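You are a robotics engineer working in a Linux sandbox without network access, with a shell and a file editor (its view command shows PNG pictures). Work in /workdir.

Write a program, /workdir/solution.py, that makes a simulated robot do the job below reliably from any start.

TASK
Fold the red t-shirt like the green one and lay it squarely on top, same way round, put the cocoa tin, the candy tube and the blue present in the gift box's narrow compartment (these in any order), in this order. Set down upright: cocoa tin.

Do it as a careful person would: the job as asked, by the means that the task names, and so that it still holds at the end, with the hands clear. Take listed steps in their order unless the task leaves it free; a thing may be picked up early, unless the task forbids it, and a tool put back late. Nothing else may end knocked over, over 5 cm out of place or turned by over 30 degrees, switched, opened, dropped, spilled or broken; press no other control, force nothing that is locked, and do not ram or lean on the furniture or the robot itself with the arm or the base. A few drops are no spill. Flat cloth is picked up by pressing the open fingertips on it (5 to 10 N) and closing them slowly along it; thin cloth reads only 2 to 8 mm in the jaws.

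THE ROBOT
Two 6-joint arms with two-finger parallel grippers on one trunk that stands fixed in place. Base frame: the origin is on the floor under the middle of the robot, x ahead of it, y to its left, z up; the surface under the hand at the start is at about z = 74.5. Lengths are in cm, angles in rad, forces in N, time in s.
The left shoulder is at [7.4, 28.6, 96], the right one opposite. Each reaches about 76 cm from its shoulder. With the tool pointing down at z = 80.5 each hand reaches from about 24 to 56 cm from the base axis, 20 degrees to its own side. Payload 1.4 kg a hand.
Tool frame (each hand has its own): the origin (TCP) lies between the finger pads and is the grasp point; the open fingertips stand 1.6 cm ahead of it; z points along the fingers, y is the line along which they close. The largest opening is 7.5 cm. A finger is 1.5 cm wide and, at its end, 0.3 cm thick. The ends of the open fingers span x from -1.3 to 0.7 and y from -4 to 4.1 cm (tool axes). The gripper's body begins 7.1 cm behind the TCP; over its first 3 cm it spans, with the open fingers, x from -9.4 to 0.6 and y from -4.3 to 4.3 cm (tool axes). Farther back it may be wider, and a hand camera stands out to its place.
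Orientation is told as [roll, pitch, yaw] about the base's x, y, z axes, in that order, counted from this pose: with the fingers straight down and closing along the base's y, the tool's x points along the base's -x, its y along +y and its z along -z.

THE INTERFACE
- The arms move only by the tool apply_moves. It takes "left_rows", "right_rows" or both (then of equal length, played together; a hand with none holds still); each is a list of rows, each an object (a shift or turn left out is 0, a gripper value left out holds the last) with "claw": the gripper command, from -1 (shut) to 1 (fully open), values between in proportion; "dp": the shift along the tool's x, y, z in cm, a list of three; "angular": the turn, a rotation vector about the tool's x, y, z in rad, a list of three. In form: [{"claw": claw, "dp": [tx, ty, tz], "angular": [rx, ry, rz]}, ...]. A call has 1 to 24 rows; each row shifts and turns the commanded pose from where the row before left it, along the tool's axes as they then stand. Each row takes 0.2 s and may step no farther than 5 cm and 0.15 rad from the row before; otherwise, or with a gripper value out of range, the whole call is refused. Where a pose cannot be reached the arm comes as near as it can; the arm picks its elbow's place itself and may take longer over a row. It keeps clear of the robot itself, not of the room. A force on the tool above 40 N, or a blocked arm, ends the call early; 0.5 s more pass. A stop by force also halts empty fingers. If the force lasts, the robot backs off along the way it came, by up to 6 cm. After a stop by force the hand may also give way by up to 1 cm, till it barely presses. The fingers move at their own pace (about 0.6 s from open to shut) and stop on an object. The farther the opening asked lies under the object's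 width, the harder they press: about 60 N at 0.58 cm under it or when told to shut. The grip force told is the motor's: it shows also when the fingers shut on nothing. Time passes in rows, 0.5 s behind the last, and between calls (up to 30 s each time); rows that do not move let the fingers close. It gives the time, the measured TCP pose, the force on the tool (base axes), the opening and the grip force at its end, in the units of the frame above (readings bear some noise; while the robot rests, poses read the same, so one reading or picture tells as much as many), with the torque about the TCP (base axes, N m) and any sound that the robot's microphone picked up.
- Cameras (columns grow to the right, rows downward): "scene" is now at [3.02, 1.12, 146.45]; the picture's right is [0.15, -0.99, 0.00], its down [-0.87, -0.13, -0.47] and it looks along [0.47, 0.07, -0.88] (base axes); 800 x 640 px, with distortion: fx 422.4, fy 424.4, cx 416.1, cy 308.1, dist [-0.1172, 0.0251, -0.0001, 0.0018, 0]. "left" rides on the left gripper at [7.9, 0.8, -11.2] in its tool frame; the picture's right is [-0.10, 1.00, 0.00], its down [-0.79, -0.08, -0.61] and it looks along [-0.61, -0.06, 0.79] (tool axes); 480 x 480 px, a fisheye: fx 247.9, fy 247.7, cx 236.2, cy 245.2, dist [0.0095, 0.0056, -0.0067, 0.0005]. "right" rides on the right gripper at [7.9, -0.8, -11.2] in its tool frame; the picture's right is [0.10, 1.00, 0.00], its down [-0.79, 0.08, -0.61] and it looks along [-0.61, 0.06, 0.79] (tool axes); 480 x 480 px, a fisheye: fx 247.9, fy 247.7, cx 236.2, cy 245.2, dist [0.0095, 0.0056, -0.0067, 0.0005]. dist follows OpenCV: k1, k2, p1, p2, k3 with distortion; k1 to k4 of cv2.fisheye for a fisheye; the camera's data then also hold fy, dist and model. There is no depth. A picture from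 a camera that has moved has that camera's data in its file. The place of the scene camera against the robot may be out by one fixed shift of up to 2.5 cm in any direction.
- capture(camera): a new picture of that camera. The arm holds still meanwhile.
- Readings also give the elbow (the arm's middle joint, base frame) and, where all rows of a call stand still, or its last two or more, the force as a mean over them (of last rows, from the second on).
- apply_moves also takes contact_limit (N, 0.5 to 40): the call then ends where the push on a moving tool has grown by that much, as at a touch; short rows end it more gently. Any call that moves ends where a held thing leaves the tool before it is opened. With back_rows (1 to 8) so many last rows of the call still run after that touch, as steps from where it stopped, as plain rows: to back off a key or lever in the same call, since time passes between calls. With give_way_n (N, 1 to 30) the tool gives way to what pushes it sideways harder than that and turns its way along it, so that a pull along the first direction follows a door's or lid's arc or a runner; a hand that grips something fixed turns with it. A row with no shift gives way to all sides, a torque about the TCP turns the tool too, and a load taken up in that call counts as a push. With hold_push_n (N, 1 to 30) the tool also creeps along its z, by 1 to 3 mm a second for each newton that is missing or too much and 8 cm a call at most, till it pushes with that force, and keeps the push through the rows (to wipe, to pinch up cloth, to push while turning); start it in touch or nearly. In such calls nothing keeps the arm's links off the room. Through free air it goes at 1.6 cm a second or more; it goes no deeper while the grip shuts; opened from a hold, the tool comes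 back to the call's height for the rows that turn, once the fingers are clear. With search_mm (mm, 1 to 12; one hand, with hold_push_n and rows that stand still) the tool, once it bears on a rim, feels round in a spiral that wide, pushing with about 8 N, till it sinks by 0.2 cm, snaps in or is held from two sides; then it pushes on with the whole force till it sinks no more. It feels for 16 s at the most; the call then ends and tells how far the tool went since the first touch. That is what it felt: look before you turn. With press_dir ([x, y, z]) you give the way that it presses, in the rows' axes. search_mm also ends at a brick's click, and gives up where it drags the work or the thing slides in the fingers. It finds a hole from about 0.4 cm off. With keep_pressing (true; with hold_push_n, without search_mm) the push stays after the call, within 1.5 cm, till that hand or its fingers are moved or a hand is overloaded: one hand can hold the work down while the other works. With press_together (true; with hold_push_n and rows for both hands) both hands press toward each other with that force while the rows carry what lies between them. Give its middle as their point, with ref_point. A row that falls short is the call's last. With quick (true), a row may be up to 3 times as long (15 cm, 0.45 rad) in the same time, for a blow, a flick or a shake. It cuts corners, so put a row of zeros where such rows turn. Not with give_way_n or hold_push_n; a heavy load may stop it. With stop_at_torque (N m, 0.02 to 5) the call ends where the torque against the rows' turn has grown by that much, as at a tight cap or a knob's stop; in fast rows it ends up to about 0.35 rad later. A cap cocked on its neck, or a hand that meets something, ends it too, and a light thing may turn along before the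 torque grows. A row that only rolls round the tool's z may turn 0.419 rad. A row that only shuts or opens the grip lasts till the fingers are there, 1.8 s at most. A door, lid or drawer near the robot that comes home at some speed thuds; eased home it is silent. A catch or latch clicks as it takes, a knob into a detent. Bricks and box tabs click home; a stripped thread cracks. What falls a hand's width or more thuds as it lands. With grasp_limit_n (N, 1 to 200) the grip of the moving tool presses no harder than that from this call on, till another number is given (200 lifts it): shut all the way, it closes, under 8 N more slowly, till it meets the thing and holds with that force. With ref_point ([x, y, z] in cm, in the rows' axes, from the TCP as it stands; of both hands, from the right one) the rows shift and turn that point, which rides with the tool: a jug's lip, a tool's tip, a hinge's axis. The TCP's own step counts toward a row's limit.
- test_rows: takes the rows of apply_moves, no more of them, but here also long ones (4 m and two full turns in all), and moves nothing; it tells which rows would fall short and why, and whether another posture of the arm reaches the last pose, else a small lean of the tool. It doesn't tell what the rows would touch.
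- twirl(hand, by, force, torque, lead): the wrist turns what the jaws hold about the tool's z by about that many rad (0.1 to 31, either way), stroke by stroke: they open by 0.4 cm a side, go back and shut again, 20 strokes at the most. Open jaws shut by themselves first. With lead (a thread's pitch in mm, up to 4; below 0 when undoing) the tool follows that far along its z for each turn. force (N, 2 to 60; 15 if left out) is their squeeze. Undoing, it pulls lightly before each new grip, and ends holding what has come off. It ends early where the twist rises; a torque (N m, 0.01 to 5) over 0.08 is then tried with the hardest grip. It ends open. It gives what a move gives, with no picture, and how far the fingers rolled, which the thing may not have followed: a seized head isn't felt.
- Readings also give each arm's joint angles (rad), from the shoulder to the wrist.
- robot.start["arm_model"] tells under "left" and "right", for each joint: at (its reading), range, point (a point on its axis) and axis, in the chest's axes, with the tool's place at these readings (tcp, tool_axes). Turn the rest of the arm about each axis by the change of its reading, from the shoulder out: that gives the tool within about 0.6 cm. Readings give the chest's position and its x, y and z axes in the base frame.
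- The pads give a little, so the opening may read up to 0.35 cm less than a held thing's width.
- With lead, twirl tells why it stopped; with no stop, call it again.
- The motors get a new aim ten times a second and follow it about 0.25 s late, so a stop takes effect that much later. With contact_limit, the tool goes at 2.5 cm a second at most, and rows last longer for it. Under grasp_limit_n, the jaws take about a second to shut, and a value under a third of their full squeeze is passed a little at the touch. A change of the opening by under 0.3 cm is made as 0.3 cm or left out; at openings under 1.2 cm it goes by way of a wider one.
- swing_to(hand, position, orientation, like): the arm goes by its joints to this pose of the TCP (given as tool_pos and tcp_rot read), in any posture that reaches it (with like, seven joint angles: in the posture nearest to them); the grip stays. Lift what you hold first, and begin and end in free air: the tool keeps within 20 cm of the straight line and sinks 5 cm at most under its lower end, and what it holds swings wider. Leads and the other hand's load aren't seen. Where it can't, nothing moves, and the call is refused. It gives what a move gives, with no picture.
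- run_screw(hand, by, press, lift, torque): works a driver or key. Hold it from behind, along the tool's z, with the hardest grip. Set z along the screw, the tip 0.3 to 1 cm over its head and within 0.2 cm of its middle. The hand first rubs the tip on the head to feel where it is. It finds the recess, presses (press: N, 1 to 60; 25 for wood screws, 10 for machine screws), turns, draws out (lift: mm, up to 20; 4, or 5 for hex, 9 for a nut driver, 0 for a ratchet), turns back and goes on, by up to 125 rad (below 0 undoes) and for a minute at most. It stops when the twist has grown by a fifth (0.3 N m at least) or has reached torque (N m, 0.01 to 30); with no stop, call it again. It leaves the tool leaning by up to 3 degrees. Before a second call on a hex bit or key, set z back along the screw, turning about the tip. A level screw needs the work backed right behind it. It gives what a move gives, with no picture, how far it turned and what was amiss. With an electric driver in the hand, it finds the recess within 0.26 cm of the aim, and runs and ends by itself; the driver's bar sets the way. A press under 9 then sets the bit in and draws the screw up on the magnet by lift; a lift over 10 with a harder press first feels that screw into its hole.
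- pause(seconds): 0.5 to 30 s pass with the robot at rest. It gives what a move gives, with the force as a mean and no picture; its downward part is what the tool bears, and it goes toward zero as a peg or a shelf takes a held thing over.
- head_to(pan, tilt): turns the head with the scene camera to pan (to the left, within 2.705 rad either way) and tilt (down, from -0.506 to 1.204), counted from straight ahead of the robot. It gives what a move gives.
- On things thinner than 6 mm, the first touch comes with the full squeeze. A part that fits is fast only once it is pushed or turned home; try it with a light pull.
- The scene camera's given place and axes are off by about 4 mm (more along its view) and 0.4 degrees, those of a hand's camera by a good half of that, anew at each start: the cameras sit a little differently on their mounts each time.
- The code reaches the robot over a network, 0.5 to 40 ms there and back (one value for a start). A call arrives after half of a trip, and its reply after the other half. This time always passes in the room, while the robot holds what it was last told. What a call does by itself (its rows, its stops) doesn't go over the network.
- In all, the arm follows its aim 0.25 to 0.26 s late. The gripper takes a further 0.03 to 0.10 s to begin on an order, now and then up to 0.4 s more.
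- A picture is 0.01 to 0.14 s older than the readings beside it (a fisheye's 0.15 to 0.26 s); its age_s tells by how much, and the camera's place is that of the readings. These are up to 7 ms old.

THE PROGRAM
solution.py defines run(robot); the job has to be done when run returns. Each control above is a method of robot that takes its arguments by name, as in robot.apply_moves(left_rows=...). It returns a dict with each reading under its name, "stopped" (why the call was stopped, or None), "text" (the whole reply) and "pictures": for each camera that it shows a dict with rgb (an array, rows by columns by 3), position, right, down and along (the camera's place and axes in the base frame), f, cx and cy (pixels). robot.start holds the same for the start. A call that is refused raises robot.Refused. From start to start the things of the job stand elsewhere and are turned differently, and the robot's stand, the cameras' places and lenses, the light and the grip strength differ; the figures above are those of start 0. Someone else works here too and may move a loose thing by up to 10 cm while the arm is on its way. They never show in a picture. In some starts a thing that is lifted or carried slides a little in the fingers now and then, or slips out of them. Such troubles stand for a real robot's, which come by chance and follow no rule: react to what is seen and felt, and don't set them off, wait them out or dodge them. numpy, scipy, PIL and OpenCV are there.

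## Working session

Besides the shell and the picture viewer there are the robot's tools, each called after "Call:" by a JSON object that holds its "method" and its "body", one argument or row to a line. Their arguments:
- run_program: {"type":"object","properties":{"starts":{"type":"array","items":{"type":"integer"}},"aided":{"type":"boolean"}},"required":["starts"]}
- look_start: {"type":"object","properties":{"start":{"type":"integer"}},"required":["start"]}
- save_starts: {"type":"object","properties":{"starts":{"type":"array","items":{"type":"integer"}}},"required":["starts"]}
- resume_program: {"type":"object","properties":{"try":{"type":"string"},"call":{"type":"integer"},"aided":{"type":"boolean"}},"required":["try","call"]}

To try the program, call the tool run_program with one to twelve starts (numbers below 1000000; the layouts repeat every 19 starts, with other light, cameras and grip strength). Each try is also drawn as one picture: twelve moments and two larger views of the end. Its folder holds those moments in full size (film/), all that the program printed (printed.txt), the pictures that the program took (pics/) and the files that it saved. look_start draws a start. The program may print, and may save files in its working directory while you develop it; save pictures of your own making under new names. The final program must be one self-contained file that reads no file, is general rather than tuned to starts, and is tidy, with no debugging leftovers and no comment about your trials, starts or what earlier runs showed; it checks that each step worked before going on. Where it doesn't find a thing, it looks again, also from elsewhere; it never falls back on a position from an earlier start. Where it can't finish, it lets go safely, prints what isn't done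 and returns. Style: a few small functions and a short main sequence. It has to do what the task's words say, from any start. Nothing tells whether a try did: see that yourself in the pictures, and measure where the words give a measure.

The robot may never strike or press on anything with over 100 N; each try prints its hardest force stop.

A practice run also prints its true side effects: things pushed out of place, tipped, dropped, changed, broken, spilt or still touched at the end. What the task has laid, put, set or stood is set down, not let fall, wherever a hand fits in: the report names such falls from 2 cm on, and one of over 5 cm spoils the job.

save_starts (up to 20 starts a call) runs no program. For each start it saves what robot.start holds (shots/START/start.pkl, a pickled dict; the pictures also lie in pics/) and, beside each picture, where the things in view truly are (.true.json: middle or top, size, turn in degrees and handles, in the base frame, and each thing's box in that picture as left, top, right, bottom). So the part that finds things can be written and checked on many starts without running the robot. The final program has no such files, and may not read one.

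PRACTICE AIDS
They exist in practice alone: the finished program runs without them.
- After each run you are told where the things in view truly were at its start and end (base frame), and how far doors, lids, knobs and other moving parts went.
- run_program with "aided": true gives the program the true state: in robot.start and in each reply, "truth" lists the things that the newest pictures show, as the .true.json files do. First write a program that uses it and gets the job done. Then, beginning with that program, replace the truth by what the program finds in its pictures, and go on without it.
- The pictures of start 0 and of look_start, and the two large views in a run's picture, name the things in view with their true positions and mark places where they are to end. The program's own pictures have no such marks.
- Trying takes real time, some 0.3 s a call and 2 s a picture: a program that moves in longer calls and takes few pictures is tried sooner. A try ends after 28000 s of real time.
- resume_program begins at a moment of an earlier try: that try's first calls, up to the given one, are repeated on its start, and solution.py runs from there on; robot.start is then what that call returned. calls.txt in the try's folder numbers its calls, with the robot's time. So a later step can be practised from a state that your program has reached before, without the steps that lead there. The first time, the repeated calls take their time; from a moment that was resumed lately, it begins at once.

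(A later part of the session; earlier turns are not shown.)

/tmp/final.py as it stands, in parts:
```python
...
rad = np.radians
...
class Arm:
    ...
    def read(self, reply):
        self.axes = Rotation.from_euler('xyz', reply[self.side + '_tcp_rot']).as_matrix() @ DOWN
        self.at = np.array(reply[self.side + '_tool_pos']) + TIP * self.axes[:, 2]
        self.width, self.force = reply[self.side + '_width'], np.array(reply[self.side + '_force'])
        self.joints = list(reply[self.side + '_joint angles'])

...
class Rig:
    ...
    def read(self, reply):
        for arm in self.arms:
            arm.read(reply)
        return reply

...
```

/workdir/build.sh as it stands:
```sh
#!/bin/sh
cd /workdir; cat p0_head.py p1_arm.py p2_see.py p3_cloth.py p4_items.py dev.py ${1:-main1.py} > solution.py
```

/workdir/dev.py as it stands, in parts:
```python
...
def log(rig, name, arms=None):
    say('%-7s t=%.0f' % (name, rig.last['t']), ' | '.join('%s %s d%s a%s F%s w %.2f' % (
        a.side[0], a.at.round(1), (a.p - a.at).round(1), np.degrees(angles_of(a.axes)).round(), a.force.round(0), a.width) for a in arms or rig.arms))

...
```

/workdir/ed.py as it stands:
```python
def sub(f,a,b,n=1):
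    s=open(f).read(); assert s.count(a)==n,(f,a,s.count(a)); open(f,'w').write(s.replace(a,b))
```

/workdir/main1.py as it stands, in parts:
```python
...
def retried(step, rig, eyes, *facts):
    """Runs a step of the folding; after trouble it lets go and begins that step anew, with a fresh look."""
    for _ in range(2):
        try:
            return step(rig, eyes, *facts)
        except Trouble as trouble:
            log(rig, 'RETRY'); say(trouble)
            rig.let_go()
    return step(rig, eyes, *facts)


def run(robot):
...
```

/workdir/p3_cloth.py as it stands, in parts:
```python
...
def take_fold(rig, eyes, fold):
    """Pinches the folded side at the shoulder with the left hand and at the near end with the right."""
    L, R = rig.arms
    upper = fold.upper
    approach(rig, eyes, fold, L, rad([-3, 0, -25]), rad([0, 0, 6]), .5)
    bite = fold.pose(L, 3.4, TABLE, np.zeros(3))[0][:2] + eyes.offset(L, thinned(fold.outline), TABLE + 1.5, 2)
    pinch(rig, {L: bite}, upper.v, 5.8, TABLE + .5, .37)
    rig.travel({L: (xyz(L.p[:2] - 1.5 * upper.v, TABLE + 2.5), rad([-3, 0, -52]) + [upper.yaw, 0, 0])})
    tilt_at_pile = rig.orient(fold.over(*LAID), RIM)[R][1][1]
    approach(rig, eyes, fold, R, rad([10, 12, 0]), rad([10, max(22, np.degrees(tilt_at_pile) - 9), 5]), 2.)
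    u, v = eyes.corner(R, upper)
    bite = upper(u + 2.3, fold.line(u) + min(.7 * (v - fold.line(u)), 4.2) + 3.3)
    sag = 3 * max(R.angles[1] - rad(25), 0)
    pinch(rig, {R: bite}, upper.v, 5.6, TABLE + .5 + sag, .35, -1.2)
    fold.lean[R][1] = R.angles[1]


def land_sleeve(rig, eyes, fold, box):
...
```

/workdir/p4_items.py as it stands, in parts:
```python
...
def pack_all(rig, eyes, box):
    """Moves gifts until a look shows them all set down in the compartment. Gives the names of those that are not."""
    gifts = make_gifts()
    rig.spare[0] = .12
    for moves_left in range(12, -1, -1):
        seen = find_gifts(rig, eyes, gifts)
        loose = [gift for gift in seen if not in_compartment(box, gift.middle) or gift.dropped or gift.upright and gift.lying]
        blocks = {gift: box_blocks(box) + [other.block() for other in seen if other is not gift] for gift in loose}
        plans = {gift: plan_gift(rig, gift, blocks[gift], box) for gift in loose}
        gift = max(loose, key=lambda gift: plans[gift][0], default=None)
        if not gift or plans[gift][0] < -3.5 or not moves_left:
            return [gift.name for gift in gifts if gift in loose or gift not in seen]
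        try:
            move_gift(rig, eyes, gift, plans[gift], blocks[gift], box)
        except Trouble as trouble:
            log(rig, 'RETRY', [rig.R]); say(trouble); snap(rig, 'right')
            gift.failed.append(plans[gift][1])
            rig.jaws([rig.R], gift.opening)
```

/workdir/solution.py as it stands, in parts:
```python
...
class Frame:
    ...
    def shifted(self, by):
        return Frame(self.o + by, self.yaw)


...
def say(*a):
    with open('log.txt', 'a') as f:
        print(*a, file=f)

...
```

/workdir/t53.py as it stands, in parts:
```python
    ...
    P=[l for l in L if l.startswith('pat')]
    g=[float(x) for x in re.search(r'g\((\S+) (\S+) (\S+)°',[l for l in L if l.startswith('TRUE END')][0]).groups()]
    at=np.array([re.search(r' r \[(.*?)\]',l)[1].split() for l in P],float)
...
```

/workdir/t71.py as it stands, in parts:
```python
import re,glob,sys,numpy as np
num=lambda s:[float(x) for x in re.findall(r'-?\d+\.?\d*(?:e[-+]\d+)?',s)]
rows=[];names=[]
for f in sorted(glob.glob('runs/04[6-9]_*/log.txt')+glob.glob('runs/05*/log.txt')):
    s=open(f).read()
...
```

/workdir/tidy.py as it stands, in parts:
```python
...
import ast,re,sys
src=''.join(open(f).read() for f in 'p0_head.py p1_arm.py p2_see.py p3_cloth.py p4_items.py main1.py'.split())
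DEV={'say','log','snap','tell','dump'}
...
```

```bash
cd /workdir && python - <<'EOF'
from ed import sub
sub('p3_cloth.py',"rad([-3, 0, -25]), rad([0, 0, 6]), .5)","rad([-3, 0, -25]), rad([0, 0, 10]), .5)")
EOF
./build.sh main5.py
```

```text
(no output)
```

Call:
{"method": "run_program", "body": {
  "starts": [23,42,118,209,205,200,112,102,71,68,211,90],
  "aided": true
}}

```text
start 23: the program ran to its end; ended at 201 s after 133 calls; force stops 0; side effects: none; picture: runs/058_start23/film.png
truly, at the start (base frame, cm): red t-shirt middle [50.6, 29.2, 74.7], its own corners (two of the hem, then the upper outer ends) [[24.0, 18.9, 74.7], [32.3, 51.1, 74.7], [68.0, 50.8, 74.8], [55.4, 2.0, 74.8]], the middle of its top edge [70.2, 24.2, 74.7], 100% lying open; cocoa tin middle [32.0, -35.2, 77.5], turned -40.0 degrees; gift box's narrow compartment top [57.0, -12.5, 74.9], turned -83.0 degrees; candy tube middle [55.7, -35.7, 78.2], turned 23.0 degrees; blue present middle [40.7, -33.5, 76.3], turned 26.0 degrees; folded green t-shirt middle [39.0, -14.7, 75.9], turned -84.0 degrees; flat gift box middle [43.9, -14.0, 76.0], turned -83.0 degrees
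truly, at the end (base frame, cm): red t-shirt middle [37.5, -13.8, 78.4], its own corners (two of the hem, then the upper outer ends) [[44.4, -7.3, 78.4], [47.4, -15.7, 77.3], [39.0, -10.1, 77.1], [41.4, -15.3, 77.5]], the middle of its top edge [47.8, -13.1, 77.3], 26% lying open; cocoa tin middle [32.0, -35.2, 77.5], turned -40.0 degrees; gift box's narrow compartment top [57.0, -12.5, 74.9], turned -83.0 degrees; candy tube middle [55.7, -35.7, 78.2], turned 23.0 degrees; blue present middle [40.7, -33.5, 76.3], turned 26.0 degrees; folded green t-shirt middle [39.0, -14.6, 75.9], turned -84.0 degrees; flat gift box middle [43.9, -14.0, 76.0], turned -83.0 degrees
Not done: the gifts

start 42: the program ran to its end; ended at 205 s after 134 calls; force stops 0; side effects: none; picture: runs/058_start42/film.png
truly, at the start (base frame, cm): red t-shirt middle [50.6, 29.2, 74.7], its own corners (two of the hem, then the upper outer ends) [[24.0, 18.9, 74.7], [32.3, 51.1, 74.7], [68.0, 50.8, 74.8], [55.4, 2.0, 74.8]], the middle of its top edge [70.2, 24.2, 74.7], 100% lying open; cocoa tin middle [32.0, -35.2, 77.5], turned -40.0 degrees; gift box's narrow compartment top [57.0, -12.5, 74.9], turned -83.0 degrees; candy tube middle [55.7, -35.7, 78.2], turned 23.0 degrees; blue present middle [40.7, -33.5, 76.3], turned 26.0 degrees; folded green t-shirt middle [39.0, -14.7, 75.9], turned -84.0 degrees; flat gift box middle [43.9, -14.0, 76.0], turned -83.0 degrees
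truly, at the end (base frame, cm): red t-shirt middle [38.0, -13.8, 78.3], its own corners (two of the hem, then the upper outer ends) [[45.1, -10.4, 78.4], [48.8, -15.1, 77.1], [37.2, -9.2, 77.1], [42.4, -15.9, 77.9]], the middle of its top edge [48.6, -12.4, 77.7], 26% lying open; cocoa tin middle [32.0, -35.2, 77.5], turned -40.0 degrees; gift box's narrow compartment top [57.0, -12.5, 74.9], turned -83.0 degrees; candy tube middle [55.7, -35.7, 78.2], turned 23.0 degrees; blue present middle [40.7, -33.5, 76.3], turned 26.0 degrees; folded green t-shirt middle [39.0, -14.6, 75.9], turned -84.0 degrees; flat gift box middle [43.9, -14.0, 76.0], turned -83.0 degrees
Not done: the gifts

start 118: the program ran to its end; ended at 220 s after 138 calls; force stops 0; side effects: none; picture: runs/058_start118/film.png
truly, at the start (base frame, cm): red t-shirt middle [50.6, 29.2, 74.7], its own corners (two of the hem, then the upper outer ends) [[24.0, 18.9, 74.7], [32.3, 51.1, 74.7], [68.0, 50.8, 74.8], [55.4, 2.0, 74.8]], the middle of its top edge [70.2, 24.2, 74.7], 100% lying open; cocoa tin middle [32.0, -35.2, 77.5], turned -40.0 degrees; gift box's narrow compartment top [57.0, -12.5, 74.9], turned -83.0 degrees; candy tube middle [55.7, -35.7, 78.2], turned 23.0 degrees; blue present middle [40.7, -33.5, 76.3], turned 26.0 degrees; folded green t-shirt middle [39.0, -14.7, 75.9], turned -84.0 degrees; flat gift box middle [43.9, -14.0, 76.0], turned -83.0 degrees
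truly, at the end (base frame, cm): red t-shirt middle [38.6, -14.4, 78.3], its own corners (two of the hem, then the upper outer ends) [[47.6, -12.2, 77.5], [47.7, -14.2, 77.1], [39.1, -9.2, 77.1], [41.6, -14.8, 77.7]], the middle of its top edge [48.8, -12.0, 77.9], 25% lying open; cocoa tin middle [32.0, -35.2, 77.5], turned -40.0 degrees; gift box's narrow compartment top [57.0, -12.5, 74.9], turned -83.0 degrees; candy tube middle [55.7, -35.7, 78.2], turned 23.0 degrees; blue present middle [40.7, -33.5, 76.3], turned 26.0 degrees; folded green t-shirt middle [39.0, -14.7, 75.9], turned -84.0 degrees; flat gift box middle [43.9, -14.0, 76.0], turned -83.0 degrees
Not done: the gifts

start 209: the program ran to its end; ended at 216 s after 138 calls; force stops 0; side effects: none; picture: runs/058_start209/film.png
truly, at the start (base frame, cm): red t-shirt middle [45.0, 32.1, 74.7], its own corners (two of the hem, then the upper outer ends) [[21.6, 15.8, 74.7], [22.1, 49.1, 74.7], [56.9, 57.1, 74.8], [56.1, 6.7, 74.8]], the middle of its top edge [65.3, 31.8, 74.7], 100% lying open; cocoa tin middle [37.2, -37.6, 77.5], turned -13.0 degrees; gift box's narrow compartment top [61.1, -13.6, 74.9], turned -89.0 degrees; candy tube middle [28.7, -40.2, 78.2], turned 169.0 degrees; blue present middle [52.3, -39.6, 76.3], turned -17.0 degrees; folded green t-shirt middle [42.9, -13.9, 75.9], turned -89.0 degrees; flat gift box middle [47.8, -13.8, 76.0], turned -89.0 degrees
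truly, at the end (base frame, cm): red t-shirt middle [42.1, -14.8, 78.2], its own corners (two of the hem, then the upper outer ends) [[48.2, -10.7, 77.8], [51.4, -15.0, 78.5], [46.5, -10.7, 77.1], [44.0, -16.9, 77.8]], the middle of its top edge [52.5, -14.4, 77.1], 26% lying open; cocoa tin middle [37.2, -37.6, 77.5], turned -13.0 degrees; gift box's narrow compartment top [61.1, -13.6, 74.9], turned -89.0 degrees; candy tube middle [28.7, -40.2, 78.2], turned 169.0 degrees; blue present middle [52.3, -39.6, 76.3], turned -17.0 degrees; folded green t-shirt middle [42.9, -13.9, 75.9], turned -89.0 degrees; flat gift box middle [47.8, -13.8, 76.0], turned -89.0 degrees
Not done: the gifts

start 205: the program ran to its end; ended at 208 s after 137 calls; force stops 0; side effects: none; picture: runs/058_start205/film.png
truly, at the start (base frame, cm): red t-shirt middle [52.0, 33.0, 74.7], its own corners (two of the hem, then the upper outer ends) [[26.9, 19.5, 74.7], [31.2, 52.5, 74.7], [66.6, 56.6, 74.8], [60.1, 6.5, 74.8]], the middle of its top edge [72.1, 30.4, 74.7], 100% lying open; cocoa tin middle [50.7, -32.7, 77.5], turned -89.0 degrees; gift box's narrow compartment top [60.1, -13.5, 74.9], turned -89.0 degrees; candy tube middle [39.4, -33.3, 78.2], turned 152.0 degrees; blue present middle [30.5, -30.9, 76.3], turned 41.0 degrees; folded green t-shirt middle [42.0, -13.7, 75.9], turned -90.0 degrees; flat gift box middle [46.9, -13.6, 76.0], turned -89.0 degrees
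truly, at the end (base frame, cm): red t-shirt middle [41.3, -12.4, 78.4], its own corners (two of the hem, then the upper outer ends) [[48.9, -7.3, 77.7], [51.9, -14.9, 78.1], [44.2, -9.8, 77.1], [44.9, -16.6, 78.2]], the middle of its top edge [51.4, -12.2, 78.1], 24% lying open; cocoa tin middle [50.7, -32.7, 77.5], turned -89.0 degrees; gift box's narrow compartment top [60.1, -13.5, 74.9], turned -89.0 degrees; candy tube middle [39.4, -33.3, 78.2], turned 152.0 degrees; blue present middle [30.5, -30.9, 76.3], turned 41.0 degrees; folded green t-shirt middle [42.0, -13.7, 75.9], turned -90.0 degrees; flat gift box middle [46.9, -13.6, 76.0], turned -89.0 degrees
Not done: the gifts

start 200: the program ran to its end; ended at 226 s after 141 calls; force stops 0; side effects: none; picture: runs/058_start200/film.png
truly, at the start (base frame, cm): red t-shirt middle [45.0, 30.3, 74.7], its own corners (two of the hem, then the upper outer ends) [[21.3, 14.4, 74.7], [22.5, 47.7, 74.7], [57.4, 55.1, 74.8], [55.6, 4.7, 74.8]], the middle of its top edge [65.3, 29.6, 74.7], 100% lying open; cocoa tin middle [21.1, -32.1, 77.5], turned 86.0 degrees; gift box's narrow compartment top [48.3, -9.9, 74.9], turned -89.0 degrees; candy tube middle [37.9, -28.5, 78.2], turned 172.0 degrees; blue present middle [46.2, -35.1, 76.3], turned -108.0 degrees; folded green t-shirt middle [30.1, -10.2, 75.9], turned -90.0 degrees; flat gift box middle [35.0, -10.1, 76.0], turned -89.0 degrees
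truly, at the end (base frame, cm): red t-shirt middle [28.5, -9.2, 78.3], its own corners (two of the hem, then the upper outer ends) [[34.2, -5.6, 78.8], [35.0, -11.1, 78.5], [28.5, -3.5, 77.1], [30.7, -10.8, 77.6]], the middle of its top edge [38.1, -9.6, 77.3], 25% lying open; cocoa tin middle [21.1, -32.1, 77.5], turned 86.0 degrees; gift box's narrow compartment top [48.3, -9.9, 74.9], turned -89.0 degrees; candy tube middle [37.9, -28.5, 78.2], turned 172.0 degrees; blue present middle [46.2, -35.1, 76.3], turned -108.0 degrees; folded green t-shirt middle [30.1, -10.2, 75.9], turned -90.0 degrees; flat gift box middle [35.0, -10.1, 76.0], turned -89.0 degrees
Not done: the gifts

start 112: the program ran to its end; ended at 205 s after 134 calls; force stops 0; side effects: none; picture: runs/058_start112/film.png
truly, at the start (base frame, cm): red t-shirt middle [55.4, 35.1, 74.7], its own corners (two of the hem, then the upper outer ends) [[33.5, 16.9, 74.7], [31.1, 50.1, 74.7], [65.1, 61.1, 74.8], [68.7, 10.8, 74.8]], the middle of its top edge [75.6, 36.6, 74.7], 100% lying open; cocoa tin middle [42.6, -30.1, 77.5], turned 56.0 degrees; gift box's narrow compartment top [59.6, -12.2, 74.9], turned -92.0 degrees; candy tube middle [54.2, -30.5, 78.2], turned -54.0 degrees; blue present middle [31.0, -30.8, 76.3], turned -25.0 degrees; folded green t-shirt middle [41.5, -11.6, 75.9], turned -92.0 degrees; flat gift box middle [46.4, -11.7, 76.0], turned -92.0 degrees
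truly, at the end (base frame, cm): red t-shirt middle [41.1, -12.1, 78.2], its own corners (two of the hem, then the upper outer ends) [[50.8, -10.1, 78.3], [51.4, -12.6, 77.1], [43.3, -6.5, 77.1], [42.1, -14.2, 77.8]], the middle of its top edge [51.4, -12.6, 78.5], 26% lying open; cocoa tin middle [42.6, -30.1, 77.5], turned 56.0 degrees; gift box's narrow compartment top [59.6, -12.2, 74.9], turned -92.0 degrees; candy tube middle [54.2, -30.5, 78.2], turned -54.0 degrees; blue present middle [31.0, -30.8, 76.3], turned -25.0 degrees; folded green t-shirt middle [41.5, -11.6, 75.9], turned -92.0 degrees
Not done: the gifts

start 102: the program ran to its end; ended at 224 s after 143 calls; force stops 0; side effects: none; picture: runs/058_start102/film.png
truly, at the start (base frame, cm): red t-shirt middle [47.9, 31.0, 74.7], its own corners (two of the hem, then the upper outer ends) [[22.7, 17.7, 74.7], [27.2, 50.7, 74.7], [62.7, 54.5, 74.8], [55.9, 4.5, 74.8]], the middle of its top edge [68.0, 28.3, 74.7], 100% lying open; cocoa tin middle [24.0, -39.3, 77.5], turned 88.0 degrees; gift box's narrow compartment top [54.0, -17.9, 74.9], turned -87.0 degrees; candy tube middle [39.7, -40.9, 78.2], turned 132.0 degrees; blue present middle [48.9, -38.9, 76.3], turned -140.0 degrees; folded green t-shirt middle [35.8, -19.1, 75.9], turned -87.0 degrees; flat gift box middle [40.7, -18.7, 76.0], turned -87.0 degrees
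truly, at the end (base frame, cm): red t-shirt middle [35.6, -19.9, 78.2], its own corners (two of the hem, then the upper outer ends) [[43.8, -15.8, 78.1], [45.8, -19.3, 77.4], [35.9, -13.5, 77.1], [39.4, -22.0, 77.8]], the middle of its top edge [46.5, -19.4, 78.4], 25% lying open; cocoa tin middle [24.0, -39.3, 77.5], turned 88.0 degrees; gift box's narrow compartment top [54.0, -17.9, 74.9], turned -87.0 degrees; candy tube middle [39.7, -40.9, 78.2], turned 132.0 degrees; blue present middle [48.9, -38.9, 76.3], turned -140.0 degrees; folded green t-shirt middle [35.8, -19.1, 75.9], turned -87.0 degrees; flat gift box middle [40.7, -18.7, 76.0], turned -87.0 degrees
Not done: the gifts

start 71: the program ran to its end; ended at 215 s after 136 calls; force stops 0; side effects: none; picture: runs/058_start71/film.png
truly, at the start (base frame, cm): red t-shirt middle [54.1, 32.3, 74.7], its own corners (two of the hem, then the upper outer ends) [[30.1, 16.9, 74.7], [31.9, 50.1, 74.7], [66.9, 56.8, 74.8], [64.2, 6.4, 74.8]], the middle of its top edge [74.4, 31.2, 74.7], 100% lying open; cocoa tin middle [53.6, -35.0, 77.5], turned 94.0 degrees; gift box's narrow compartment top [68.0, -10.5, 74.9], turned -83.0 degrees; candy tube middle [29.4, -20.3, 78.2], turned 56.0 degrees; blue present middle [31.1, -31.9, 76.3], turned -124.0 degrees; folded green t-shirt middle [50.0, -12.7, 75.9], turned -84.0 degrees; flat gift box middle [54.9, -12.1, 76.0], turned -83.0 degrees
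truly, at the end (base frame, cm): red t-shirt middle [48.9, -13.5, 78.3], its own corners (two of the hem, then the upper outer ends) [[54.6, -11.1, 78.4], [59.7, -13.7, 77.2], [51.3, -9.4, 77.1], [51.2, -15.9, 77.9]], the middle of its top edge [59.6, -12.9, 77.9], 26% lying open; cocoa tin middle [53.6, -35.0, 77.5], turned 94.0 degrees; gift box's narrow compartment top [68.0, -10.5, 74.9], turned -83.0 degrees; candy tube middle [29.4, -20.3, 78.2], turned 56.0 degrees; blue present middle [31.1, -31.9, 76.3], turned -124.0 degrees
Not done: the gifts

start 68: the program ran to its end; ended at 233 s after 143 calls; force stops 0; side effects: none; picture: runs/058_start68/film.png
truly, at the start (base frame, cm): red t-shirt middle [47.8, 33.8, 74.7], its own corners (two of the hem, then the upper outer ends) [[23.4, 19.2, 74.7], [26.1, 52.3, 74.7], [61.3, 58.0, 74.8], [57.2, 7.8, 74.8]], the middle of its top edge [68.0, 32.2, 74.7], 100% lying open; cocoa tin middle [25.0, -34.4, 77.5], turned 103.0 degrees; gift box's narrow compartment top [56.3, -12.6, 74.9], turned -97.0 degrees; candy tube middle [32.9, -34.2, 78.2], turned -83.0 degrees; blue present middle [53.6, -36.7, 76.3], turned -22.0 degrees; folded green t-shirt middle [38.3, -10.5, 75.9], turned -97.0 degrees; flat gift box middle [43.2, -11.0, 76.0], turned -97.0 degrees
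truly, at the end (base frame, cm): red t-shirt middle [37.3, -9.7, 78.3], its own corners (two of the hem, then the upper outer ends) [[45.2, -8.1, 78.8], [46.7, -11.4, 77.8], [41.6, -5.8, 77.1], [39.0, -13.0, 77.8]], the middle of its top edge [47.3, -11.0, 77.2], 24% lying open; cocoa tin middle [25.0, -34.4, 77.5], turned 103.0 degrees; gift box's narrow compartment top [56.3, -12.6, 74.9], turned -97.0 degrees; candy tube middle [32.9, -34.2, 78.2], turned -83.0 degrees; blue present middle [53.6, -36.7, 76.3], turned -22.0 degrees; folded green t-shirt middle [38.3, -10.5, 75.9], turned -97.0 degrees; flat gift box middle [43.2, -11.0, 76.0], turned -97.0 degrees
Not done: the gifts

start 211: the program ran to its end; ended at 221 s after 138 calls; force stops 0; side effects: none; picture: runs/058_start211/film.png
truly, at the start (base frame, cm): red t-shirt middle [47.9, 26.8, 74.7], its own corners (two of the hem, then the upper outer ends) [[25.9, 8.7, 74.7], [23.7, 42.0, 74.7], [57.7, 52.8, 74.8], [61.0, 2.4, 74.8]], the middle of its top edge [68.1, 28.1, 74.7], 100% lying open; cocoa tin middle [24.4, -34.9, 77.5], turned 16.0 degrees; gift box's narrow compartment top [62.3, -16.7, 74.9], turned -92.0 degrees; candy tube middle [46.5, -33.8, 78.2], turned -74.0 degrees; blue present middle [40.3, -40.6, 76.3], turned -173.0 degrees; folded green t-shirt middle [44.1, -16.1, 75.9], turned -93.0 degrees; flat gift box middle [49.0, -16.2, 76.0], turned -92.0 degrees
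truly, at the end (base frame, cm): red t-shirt middle [43.3, -15.5, 78.2], its own corners (two of the hem, then the upper outer ends) [[51.9, -11.4, 77.8], [54.1, -18.9, 77.1], [47.8, -12.7, 77.1], [45.1, -18.0, 77.7]], the middle of its top edge [54.2, -15.0, 78.1], 27% lying open; cocoa tin middle [24.4, -34.9, 77.5], turned 16.0 degrees; gift box's narrow compartment top [62.3, -16.7, 74.9], turned -92.0 degrees; candy tube middle [46.5, -33.8, 78.2], turned -74.0 degrees; blue present middle [40.3, -40.6, 76.3], turned -173.0 degrees; folded green t-shirt middle [44.1, -16.1, 75.9], turned -93.0 degrees
Not done: the gifts

start 90: the program ran to its end; ended at 232 s after 145 calls; force stops 0; side effects: none; picture: runs/058_start90/film.png
truly, at the start (base frame, cm): red t-shirt middle [54.1, 32.3, 74.7], its own corners (two of the hem, then the upper outer ends) [[30.1, 16.9, 74.7], [31.9, 50.1, 74.7], [66.9, 56.8, 74.8], [64.2, 6.4, 74.8]], the middle of its top edge [74.4, 31.2, 74.7], 100% lying open; cocoa tin middle [53.6, -35.0, 77.5], turned 94.0 degrees; gift box's narrow compartment top [68.0, -10.5, 74.9], turned -83.0 degrees; candy tube middle [29.4, -20.3, 78.2], turned 56.0 degrees; blue present middle [31.1, -31.9, 76.3], turned -124.0 degrees; folded green t-shirt middle [50.0, -12.7, 75.9], turned -84.0 degrees; flat gift box middle [54.9, -12.1, 76.0], turned -83.0 degrees
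truly, at the end (base frame, cm): red t-shirt middle [48.1, -12.1, 78.4], its own corners (two of the hem, then the upper outer ends) [[56.9, -8.6, 78.0], [56.3, -9.8, 77.2], [49.8, -10.0, 77.1], [50.5, -17.3, 77.9]], the middle of its top edge [58.6, -11.8, 77.2], 22% lying open; cocoa tin middle [53.6, -35.0, 77.5], turned 94.0 degrees; gift box's narrow compartment top [68.0, -10.5, 74.9], turned -83.0 degrees; candy tube middle [29.4, -20.3, 78.2], turned 56.0 degrees; blue present middle [31.1, -31.9, 76.3], turned -124.0 degrees
Not done: the red t-shirt (an edge is 2.5 cm off), the gifts
```

```bash
cd /workdir && python ext.py -v 058; sed "s#glob.glob('runs/04\[6-9\]_\*/log.txt')+glob.glob('runs/05\*/log.txt')#glob.glob('runs/'+sys.argv[1]+'_*/log.txt')#" t71.py > t72.py; python t72.py 058 | cut -c1-110; grep -E "RETRY|TROUBLE" runs/058_*/log.txt | cut -c1-200; python fin.py v/f.png 6 10 79 $(ls -d runs/058_* | sort -t t -k3 -n)
```

```text
  23 -11.4  10.1  -9.5  10.0  21.6  19.5  -8.6   9.7  -8.4   4.8  -4.7  19.4   9.1
  42 -11.2  11.3  -8.6  10.1  22.5  18.7  -8.3   9.8   1.3   4.1   4.1  18.5   9.2
  68 -11.0  10.9  -8.5   9.0  21.9  17.6  -7.9   8.9  -5.7   0.1   0.4  17.6   9.2
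  71 -11.4  11.4 -10.2   7.9  22.7  18.2 -10.0   7.7  -2.0  -0.5   0.4  18.2   9.3
  90 -12.9  10.1  -7.1   9.2  23.0  16.4  -6.9   8.5  -0.4  -5.4  -4.3  16.2   9.1
 102 -10.6  12.3  -9.9   8.4  22.9  18.3  -9.7   7.6   1.7   3.1   3.6  17.8   9.4
 112 -10.7  12.0  -9.9   8.2  22.7  18.1  -9.8   8.1  -0.1   1.2   0.8  18.1   9.3
 118 -10.9  11.7  -8.1   9.0  22.6  17.2  -7.9   8.6   0.2   5.4   0.7  17.0   9.1
 200 -12.0   9.7  -8.4   9.6  21.7  18.0  -8.1   9.4   1.8  -0.6   0.5  18.0   9.4
 205 -10.9  11.0  -7.5  10.0  21.9  17.5  -7.2   9.5  -3.5   4.1   1.7  17.4   9.1
 209 -11.2  12.0 -10.5   7.7  23.2  18.2 -10.4   7.5  -1.2  -0.2   2.8  18.6   9.2
 211 -11.2  12.0  -9.9   9.5  23.2  19.4  -9.4   9.3  -3.7  -0.5   0.1  19.4   9.0
058   umin  umax  vmin  vmax   len   wid  Rmid  Lmid  Rang  Lang  rect rectw fill
     -11.3  11.2  -9.0   9.1  22.5  18.1  -8.7   8.7  -1.7   1.3   0.5  18.0   9.2
       0.6   0.8   1.1   0.8   0.6   0.8   1.1   0.8   3.0   3.0   2.6   0.9   0.1
12
                    w  zdown  zshut   tilt  rollD  rollS   fixz fixroll fixpitch    FzD    FzS    FyS   offv  
058_start205     0.62  75.30  75.50   7.00   9.00   9.00   0.30   3.00   1.00   4.00  10.00  -4.00  -1.10  -6.
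058_start102     0.67  75.20  75.40   4.00   9.00   9.00   0.20   2.00   0.00   4.00   9.00  -4.00  -1.10  -6.
058_start112     0.68  75.30  75.30   1.00   9.00   9.00   0.50  -1.00  -1.00   7.00  13.00  -3.00  -1.30  -6.
058_start211     0.70  75.20  75.30   4.00  10.00   9.00   0.20   1.00  -1.00   7.00  11.00  -5.00  -1.20  -6.
058_start118     0.72  75.30  75.30   7.00   9.00   8.00   0.00  -2.00  -2.00  10.00  15.00  -4.00  -1.20  -5.
058_start90      0.74  75.10  75.40  13.00   9.00   9.00   0.40   2.00   2.00   7.00  12.00  -4.00  -1.20  -6.
058_start23      0.75  75.40  75.30   7.00   9.00   8.00  -0.00  -2.00  -1.00   9.00  13.00  -3.00  -1.40  -6.
058_start68      0.77  75.40  75.40   8.00  10.00   9.00   0.30   2.00  -1.00   5.00  10.00  -5.00  -1.20  -6.
058_start71      0.80  75.20  75.30  11.00  10.00  10.00   0.30   1.00   5.00   5.00  10.00  -3.00  -1.30  -6.
058_start209     0.83  75.50  75.60   7.00   9.00   9.00   0.10   1.00  -0.00   4.00  10.00  -4.00  -1.20  -6.
058_start200     0.88  75.40  75.70   1.00  10.00  11.00   0.20   0.00  -1.00   9.00  14.00  -2.00  -1.20  -6.
058_start42      0.90  75.50  75.60   7.00   9.00   9.00   0.10  -1.00  -1.00   9.00  14.00  -3.00  -1.10  -5.
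mean             0.76  75.32  75.42   6.42   9.33   9.08   0.22   0.50   0.00   6.67  11.75  -3.67  -1.21  -6.
std              0.08   0.12   0.14   3.40   0.47   0.76   0.15   1.61   1.83   2.13   1.92   0.85   0.09   0.
corr             1.00   0.59   0.60   0.07   0.28   0.45  -0.33  -0.32  -0.01   0.35   0.35   0.48  -0.04   0.
```

View /workdir/v/f.png

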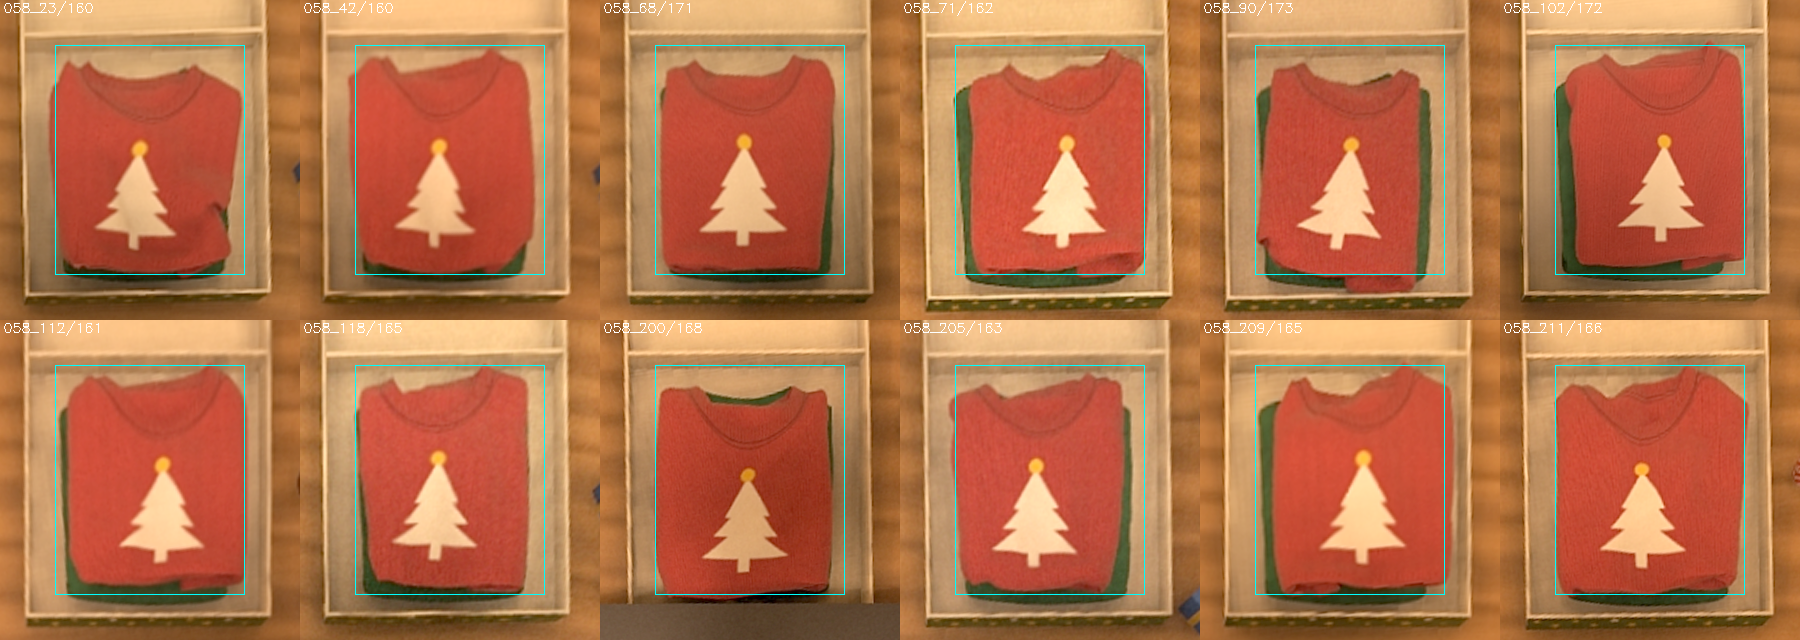

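```bash
cd /workdir && mkdir -p old/058 && cp p*.py main1.py old/058/ && sed -n '/^expect/,/^open/p' runs/058_start90/log.txt | grep -v -E "^(place|box)" | cut -c1-190; cat > t73.py <<'EOF'
import re,glob,sys,subprocess,numpy as np
num=lambda s:[float(x) for x in re.findall(r'-?\d+\.?\d*(?:e[-+]\d+)?',s)]
rows=[];names=[]
for r in sys.argv[1:]:
    E={int(l.split()[0]):num(l)[1:] for l in subprocess.run(['python','ext.py','-v',r],capture_output=True,text=True).stdout.split('\n') if re.match(r' *\d+ +-',l)}
    for n,e in E.items():
        s=open(f'runs/{r}_start{n}/log.txt').read()
        if s.count('expect')!=1: continue
        L=s[s.index('expect'):].split('\n')
        offs=[num(l) for l in L if re.match(r'off -?\d',l)]
        edge=num(next(l for l in L if l.startswith('near')).replace('..',' '))
        c=num(next(l for l in L if l.startswith('corner')))
        sh=[k for k,l in enumerate(L) if l.startswith('shut') and ' r [' in l][-1]
        shut=num(L[sh]); so=num(L[sh+1]); w=num(L[sh+2])[0]
        rows.append([e[0],e[1],e[2],e[3],e[5],e[10],offs[0][0],offs[-1][0],offs[-1][1],len(offs),edge[1],edge[2],c[1]-edge[1],c[0]-edge[0],shut[8],so[0],so[1],w]); names.append(f'{r}_{n}')
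A=np.array(rows); H='umin umax vmin vmax wid rect off0 offN tilt n eN eF dcv dcu Rtilt Rou Rov Rw'.split()
np.save('/tmp/A.npy',A)
print(len(A)); print(' '*8,' '.join('%5s'%h for h in H))
for k in np.argsort(-np.abs(A[:,8]))[:14]: print('%-8s'%names[k],' '.join('%5.1f'%x for x in A[k]))
for n,v in [('mean',A.mean(0)),('std',A.std(0))]+[('c '+H[i],np.corrcoef(A.T)[i]) for i in (0,1,2,3,4,5,6)]: print('%-8s'%n,' '.join('%5.2f'%x for x in v))
EOF
python t73.py 053 054 057 058
```

```text
expect (15.5 9.6 16°)
TRUE  corners [[34.9, 25.5], [24.8, 20.7], [21.6, -5.9], [44.6, -4.9]] own [[39.6, -3.9], [42.1, 14.6], [34.9, 25.5], [34.1, 8.7]] neck [43.2  0.2] top 79.0
near 21.1 edge v -6.8..-6.4
fix left [ 0.1  0.1 -0.5] [ 4. -3. -1.] 1.0 234
fix left [ 0.3 -0.1  0.4] [ 2.  2. -3.] 0.98 371
down    t=102 l [52.1 14.8 75.1] d[-1.5  0.4 -3.2] a[18. 13.  9.] F[-1.  0.  7.] w 5.81
   off [array([ 0.2, -0.1])]
shut    t=105 l [51.7 16.4 75.4] d[-1.9  1.3 -3.5] a[17. 13.  9.] F[ 4. -4. 12.] w 0.78
   off [array([ 0.7, -1.2])]
   widths [0.74]
fix right [-0.1 -1.8 -0.4] [-4.  0.  1.] 1.0 208
corner 22.9 -1.7
down    t=122 r [40.3 14.9 76. ] d[-3.1 -4.1 -6.7] a[30. 39.  7.] F[-2. -2. 14.] w 5.50
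   off [array([0.4, 0.8])]
shut    t=125 r [39.9 16.8 76.1] d[-3.5 -3.6 -6.8] a[30. 38.  6.] F[-3. -6. 14.] w 0.70
   off [array([ 0.9, -0. ])]
   widths [0.7]
hang    t=134 l [ 53.6  -5.3 109.4] d[ 0.8 -0.4 -0.1] a[ 14.   5. -63.] F[-6.  2. -1.] w 0.70 | r [ 41.7  -5.7 109.2] d[-0.8 -0.6  0.3] a[20. 37.  5.] F[4. 3. 2.] w 0.70
mid     t=137 l [ 55.1 -17.1  95.3] d[ 1.4 -0.2 -0.4] a[ 15.   6. -63.] F[-6.  3. -0.] w 0.70 | r [ 43.6 -20.   95. ] d[-0.2 -0.2 -0. ] a[19. 36.  5.] F[3. 1. 1.] w 0.70
fix right [-0.8 -0.4  0.5] [2. 2. 2.] 0.78 204
off -2.7 tilt 0.0
TRUE MID g(50.0 -12.7 6°) corners [[12.2, -4.9], [-10.8, -0.9], [-12.0, -7.3], [10.5, -7.7]] own [[7.5, -5.1], [6.0, -1.2], [-1.0, 4.0], [-0.9, -2.9]] neck [ 9.9 -6.3] top 97.5
hang    t=143 l [ 53.8  -6.6 108.5] d[0.7 0.8 1.9] a[ 17.   1. -64.] F[-1. -2. -0.] w 0.70 | r [ 41.5  -6.7 108.7] d[-0.6  0.4 -0.3] a[20. 38.  4.] F[-0. -2. -3.] w 0.70
mid     t=147 l [ 55.2 -16.9  95.7] d[ 1.4 -0.4  0.2] a[ 16.   5. -64.] F[-6.  4. -1.] w 0.70 | r [ 43.6 -19.9  94.1] d[-0.2 -0.2 -0.2] a[19. 36.  5.] F[2. 2. 0.] w 0.70
fix right [-1.5 -0.2  0.5] [ 2. -1.  1.] 0.88 200
off 1.2 tilt 1.1
TRUE MID g(50.0 -12.7 6°) corners [[8.6, -0.2], [-8.3, -1.1], [-10.4, -7.5], [11.8, -7.0]] own [[7.8, -5.0], [8.6, -0.2], [0.9, 2.7], [1.4, -3.4]] neck [10.6 -6.6] top 96.7
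hang    t=153 l [ 53.6  -6.7 108.3] d[0.9 0.9 1.7] a[ 17.   0. -64.] F[-0. -1. -0.] w 0.70 | r [ 41.4  -6.8 109. ] d[-0.5  0.4 -0.1] a[20. 38.  4.] F[-2. -3. -5.] w 0.70
mid     t=156 l [ 55.2 -17.2  95.2] d[ 1.4 -0.1  0.2] a[ 16.   5. -63.] F[-7.  4. -1.] w 0.70 | r [ 43.5 -19.9  94.5] d[-0.1 -0.2 -0.1] a[19. 36.  5.] F[3. 2. 1.] w 0.70
fix right [-1.3 -0.2  0.5] [ 2. -0.  1.] 0.8 208
off -1.2 tilt 0.6
TRUE MID g(50.0 -12.7 6°) corners [[6.8, 1.6], [-11.9, -1.2], [-10.9, -7.7], [11.1, -6.8]] own [[7.6, -5.2], [6.8, 1.6], [0.0, 3.0], [0.2, -3.3]] neck [10.2 -6.9] top 97.0
LAID    t=167 l [53.8 -8.3 80.4] d[ 1.   1.1 -1.4] a[ 10.   2. -44.] F[-1. -0.  2.] w 0.66 | r [41.3 -9.7 80.4] d[ 0.1  0.2 -0.3] a[ 23.  44. -23.] F[ 1. -2.  1.] w 0.66
TRUE LAID corners [[9.1, 5.9], [-9.9, 5.4], [-12.3, -7.0], [10.8, -6.5]] own [[6.5, 3.0], [6.6, 2.1], [0.0, 3.0], [0.3, -4.6]] neck [ 8.5 -1.5] top 82.7
open    t=168 l [54.2 -7.7 80.3] d[0.5 0.5 1.1] a[ 11.   3. -44.] F[ 1. -0. -2.] w 3.59 | r [41.  -9.9 80.4] d[0.4 0.5 1. ] a[ 24.  42. -24.] F[ 0. -1. -2.] w 3.59
47
          umin  umax  vmin  vmax   wid  rect  off0  offN  tilt     n    eN    eF   dcv   dcu Rtilt   Rou   Rov    Rw
057_206  -10.5  11.2  -9.7  10.3  20.0  -3.7   3.2   0.7  -1.3   2.0  -6.2  -5.9   0.5  -0.2  14.0  -0.1  -0.8   0.7
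053_33   -11.5  10.6 -10.0  10.0  20.0  -1.1  -1.8   0.4   1.2   3.0  -7.4  -7.4   5.0   1.5  40.0   0.9   0.3   0.7
053_111  -10.6  11.4  -9.7   9.6  19.3  -0.8   1.8   0.2  -1.2   3.0  -6.0  -6.0   0.1   0.9  21.0   0.2  -0.4   0.7
057_209  -12.1   9.9  -9.9   9.4  19.3   6.9   2.3   0.5  -0.9   2.0  -7.6  -8.3   2.4  -0.2  30.0   0.6  -0.4   0.7
054_52   -12.5  10.2  -9.8   9.2  19.0  -1.5  -1.8  -0.8   0.7   2.0  -6.3  -6.6   4.4   1.2  38.0   0.9  -0.3   0.6
057_205  -11.6  10.4  -9.5   8.6  18.1  -2.6   1.8  -0.2  -0.7   2.0  -6.5  -6.6   2.5   2.3  22.0   0.2  -1.0   0.6
054_68   -11.6  10.4  -8.3   9.3  17.6  -3.8  -1.9   0.9   0.7   2.0  -5.8  -6.2   5.8   0.8  41.0   0.8   0.8   0.7
054_28   -11.0  11.1 -10.1   8.9  19.1   6.5   1.8   0.7  -0.7   2.0  -5.8  -6.3   3.6  -0.2  28.0   0.4  -0.5   0.6
057_208  -10.6  11.6  -9.6   9.5  19.1  -2.4   1.8   0.8  -0.7   2.0  -6.3  -6.1   2.2  -1.1  28.0   0.2  -0.4   0.7
053_91   -11.6  10.8 -10.1   8.7  18.8   2.9  -1.9  -0.5   0.7   2.0  -6.4  -6.1   1.9   0.2  23.0   0.8  -0.2   0.7
054_92   -10.8  12.1  -9.7   8.5  18.2  -0.3   1.6   0.5  -0.6   2.0  -5.4  -6.1   2.2  -0.3  21.0   0.2  -0.8   0.7
054_61   -10.9  12.0  -9.2   8.4  17.6   2.6   1.4   0.5  -0.6   2.0  -5.5  -6.4   3.3   0.5  28.0   0.5  -0.5   0.7
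058_90   -12.9  10.1  -7.1   9.2  16.4  -4.3  -2.7  -1.2   0.6   3.0  -6.8  -6.4   5.1   1.8  38.0   0.9  -0.0   0.7
057_201  -11.6  10.7  -9.3   8.3  17.5  -0.3  -1.5  -0.3   0.6   2.0  -6.5  -6.3   5.5   0.8  37.0   0.3  -0.6   0.7
mean     -11.38 11.09 -9.40  9.05 18.46 -0.25 -0.05  0.05  0.01  1.53 -6.20 -6.43  2.50  0.47 28.40  0.50 -0.54  0.68
std       0.61  0.81  0.82  0.73  0.88  3.70  1.25  0.55  0.49  0.61  0.60  0.47  1.99  0.86  6.78  0.28  0.50  0.07
c umin    1.00  0.72 -0.06 -0.04  0.03  0.29  0.53  0.57 -0.40 -0.08  0.21  0.17 -0.36 -0.15 -0.52 -0.40 -0.23  0.04
c umax    0.72  1.00  0.00 -0.05 -0.04  0.19  0.28  0.32 -0.21 -0.16  0.33 -0.06 -0.42 -0.20 -0.45 -0.18 -0.31  0.24
c vmin   -0.06  0.00  1.00  0.35 -0.64  0.01 -0.24 -0.25  0.14 -0.01  0.26  0.24  0.23 -0.04  0.08  0.02  0.11 -0.26
c vmax   -0.04 -0.05  0.35  1.00  0.49 -0.19  0.04 -0.10 -0.10  0.06 -0.01 -0.07  0.04 -0.27 -0.15 -0.18  0.16 -0.13
c wid     0.03 -0.04 -0.64  0.49  1.00 -0.16  0.26  0.15 -0.21  0.05 -0.26 -0.29 -0.19 -0.19 -0.21 -0.17  0.03  0.14
c rect    0.29  0.19  0.01 -0.19 -0.16  1.00  0.08 -0.01 -0.04  0.02 -0.08 -0.06 -0.21 -0.29 -0.26 -0.14 -0.32 -0.06
c off0    0.53  0.28 -0.24  0.04  0.26  0.08  1.00  0.62 -0.92 -0.10  0.03 -0.04 -0.25 -0.06 -0.45 -0.49 -0.29 -0.14
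```

```bash
cd /workdir && cat > t74.py <<'EOF'
import re,glob,sys,subprocess,numpy as np
num=lambda s:[float(x) for x in re.findall(r'-?\d+\.?\d*(?:e[-+]\d+)?',s)]
rows=[]
for r in sys.argv[1:]:
    E={int(l.split()[0]):num(l)[1:] for l in subprocess.run(['python','ext.py','-v',r],capture_output=True,text=True).stdout.split('\n') if re.match(r' *\d+ +-',l)}
    for n,e in E.items():
        s=open(f'runs/{r}_start{n}/log.txt').read()
        if s.count('expect')!=1: continue
        L=s[s.index('expect'):].split('\n')
        hang=num(next(l for l in L if l.startswith('hang')).split('|')[1])
        end=num(next(l for l in L if l.startswith('TRUE END')))
        c=np.array(end[3:11]).reshape(4,2); du=.3*(r<'055')
        edge=num(next(l for l in L if l.startswith('near')).replace('..',' '))
        cc=num(next(l for l in L if l.startswith('corner')))
        offs=[num(l) for l in L if re.match(r'off -?\d',l)]
        rows.append([e[0]+du,e[1]+du,c[:,0].mean()+du,end[-3]+du,c[:,1].mean(),end[-2],e[5],e[10],hang[7],end[0],end[1],end[2],cc[1]-edge[1],edge[0],(edge[1]+edge[2])/2,offs[-1][0]])
A=np.array(rows); H='umin umax cu necku cv neckv wid rect Rtilt gx gy gyaw dcv near e offN'.split()
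print(len(A)); print(' '*8,' '.join('%5s'%h for h in H))
for n,v in [('mean',A.mean(0)),('std',A.std(0))]+[('c '+H[i],np.corrcoef(A.T)[i]) for i in range(8)]: print('%-8s'%n,' '.join('%5.2f'%x for x in v))
for y in (0,1,2,3):
    X=np.c_[np.ones(len(A)),A[:,8]-28]; k=np.linalg.lstsq(X,A[:,y],rcond=None)[0]; print(H[y],k.round(3),(A[:,y]-X@k).std().round(2))
EOF
python t74.py 052 053 054 057 058
```

```text
59
          umin  umax    cu necku    cv neckv   wid  rect Rtilt    gx    gy  gyaw   dcv  near     e  offN
mean     -11.18 11.26 -0.51  9.55 -0.04  0.32 18.51 -0.45 29.75 42.30 -13.32 -0.53  2.70 21.33 -6.27  0.08
std       0.59  0.77  0.56  0.72  0.70  0.89  0.86  3.51  5.83  5.84  3.24  6.45  1.98  0.47  0.43  0.57
c umin    1.00  0.62  0.68  0.61  0.05  0.28 -0.02  0.30 -0.48 -0.07 -0.31 -0.28 -0.21  0.24  0.32  0.64
c umax    0.62  1.00  0.63  0.82  0.04  0.25 -0.04  0.15 -0.32 -0.03 -0.22 -0.19 -0.32  0.12  0.18  0.29
c cu      0.68  0.63  1.00  0.69  0.23  0.34 -0.12  0.32 -0.32 -0.18 -0.17 -0.30 -0.19  0.04  0.18  0.31
c necku   0.61  0.82  0.69  1.00  0.07  0.27  0.05  0.16 -0.34 -0.00 -0.36 -0.25 -0.31  0.08  0.23  0.26
c cv      0.05  0.04  0.23  0.07  1.00  0.67 -0.11 -0.05  0.09 -0.30  0.10 -0.13  0.26 -0.25  0.17 -0.05
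c neckv   0.28  0.25  0.34  0.27  0.67  1.00  0.00  0.01  0.07 -0.10 -0.07 -0.25  0.28 -0.25  0.49  0.15
c wid    -0.02 -0.04 -0.12  0.05 -0.11  0.00  1.00 -0.22 -0.14  0.29 -0.30 -0.02 -0.17  0.19 -0.27  0.08
c rect    0.30  0.15  0.32  0.16 -0.05  0.01 -0.22  1.00 -0.33 -0.26 -0.02 -0.12 -0.21 -0.16 -0.06  0.09
umin [-11.094  -0.049] 0.52
umax [11.332 -0.042] 0.73
cu [-0.453 -0.031] 0.53
necku [ 9.626 -0.042] 0.67
```

```bash
cd /workdir && grep -n -B2 -A4 "except Trouble" p4_items.py | tail -24 && python - <<'EOF'
from ed import sub
sub('p3_cloth.py',"    fold.lean[R][1] = R.angles[1]\n","    fold.lean[R][1] = R.angles[1]\n    fold.aim = fold.aim.shifted(2.5 * (R.angles[1] - rad(30)) * fold.aim.u)  # the more that hand tilts, the nearer the cloth lands\n")
for f in ('main1.py','main5.py'):
    sub(f,"            log(rig, 'RETRY'); say(trouble)\n","            log(rig, 'RETRY'); say(trouble)\n            print('Trying again:', trouble)\n")
sub('p4_items.py',"            gift.failed.append(plans[gift][1])\n","            print(f'Trying again with the {gift.name}:', trouble)\n            gift.failed.append(plans[gift][1])\n")
EOF
python tidy.py && diff old/055/solution.py solution.py; python -m pyflakes solution.py 2>&1 | head; mkdir -p old/059; cp p*.py main1.py solution.py old/059/
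```

```text
329-        set_down(rig, eyes, gift, held, spot, put, box)
330-        gift.dropped = False
331:    except Trouble as trouble:
332-        log(rig, 'TROUBLE', [R]); say(trouble)
333-        if R.width < gift.width - 1 or 'left the tool' in str(trouble):
334-            gift.dropped = True
335-        else:
--
377-        try:
378-            move_gift(rig, eyes, gift, plans[gift], blocks[gift], box)
379:        except Trouble as trouble:
380-            log(rig, 'RETRY', [rig.R]); say(trouble); snap(rig, 'right')
381-            gift.failed.append(plans[gift][1])
382-            rig.jaws([rig.R], gift.opening)
1316 lines, 51 dropped
844c844
<     approach(rig, eyes, fold, L, rad([-3, 0, -25]), rad([0, 0, 6]), .5)
---
>     approach(rig, eyes, fold, L, rad([-3, 0, -25]), rad([0, 0, 10]), .5)
854a855
>     fold.aim = fold.aim.shifted(2.5 * (R.angles[1] - rad(30)) * fold.aim.u)  # the more that hand tilts, the nearer the cloth lands
1278c1279,1280
<         except Trouble:
---
>         except Trouble as trouble:
>             print(f'Trying again with the {gift.name}:', trouble)
1290c1292,1293
<         except Trouble:
---
>         except Trouble as trouble:
>             print('Trying again:', trouble)
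python3.13: No module named pyflakes
```

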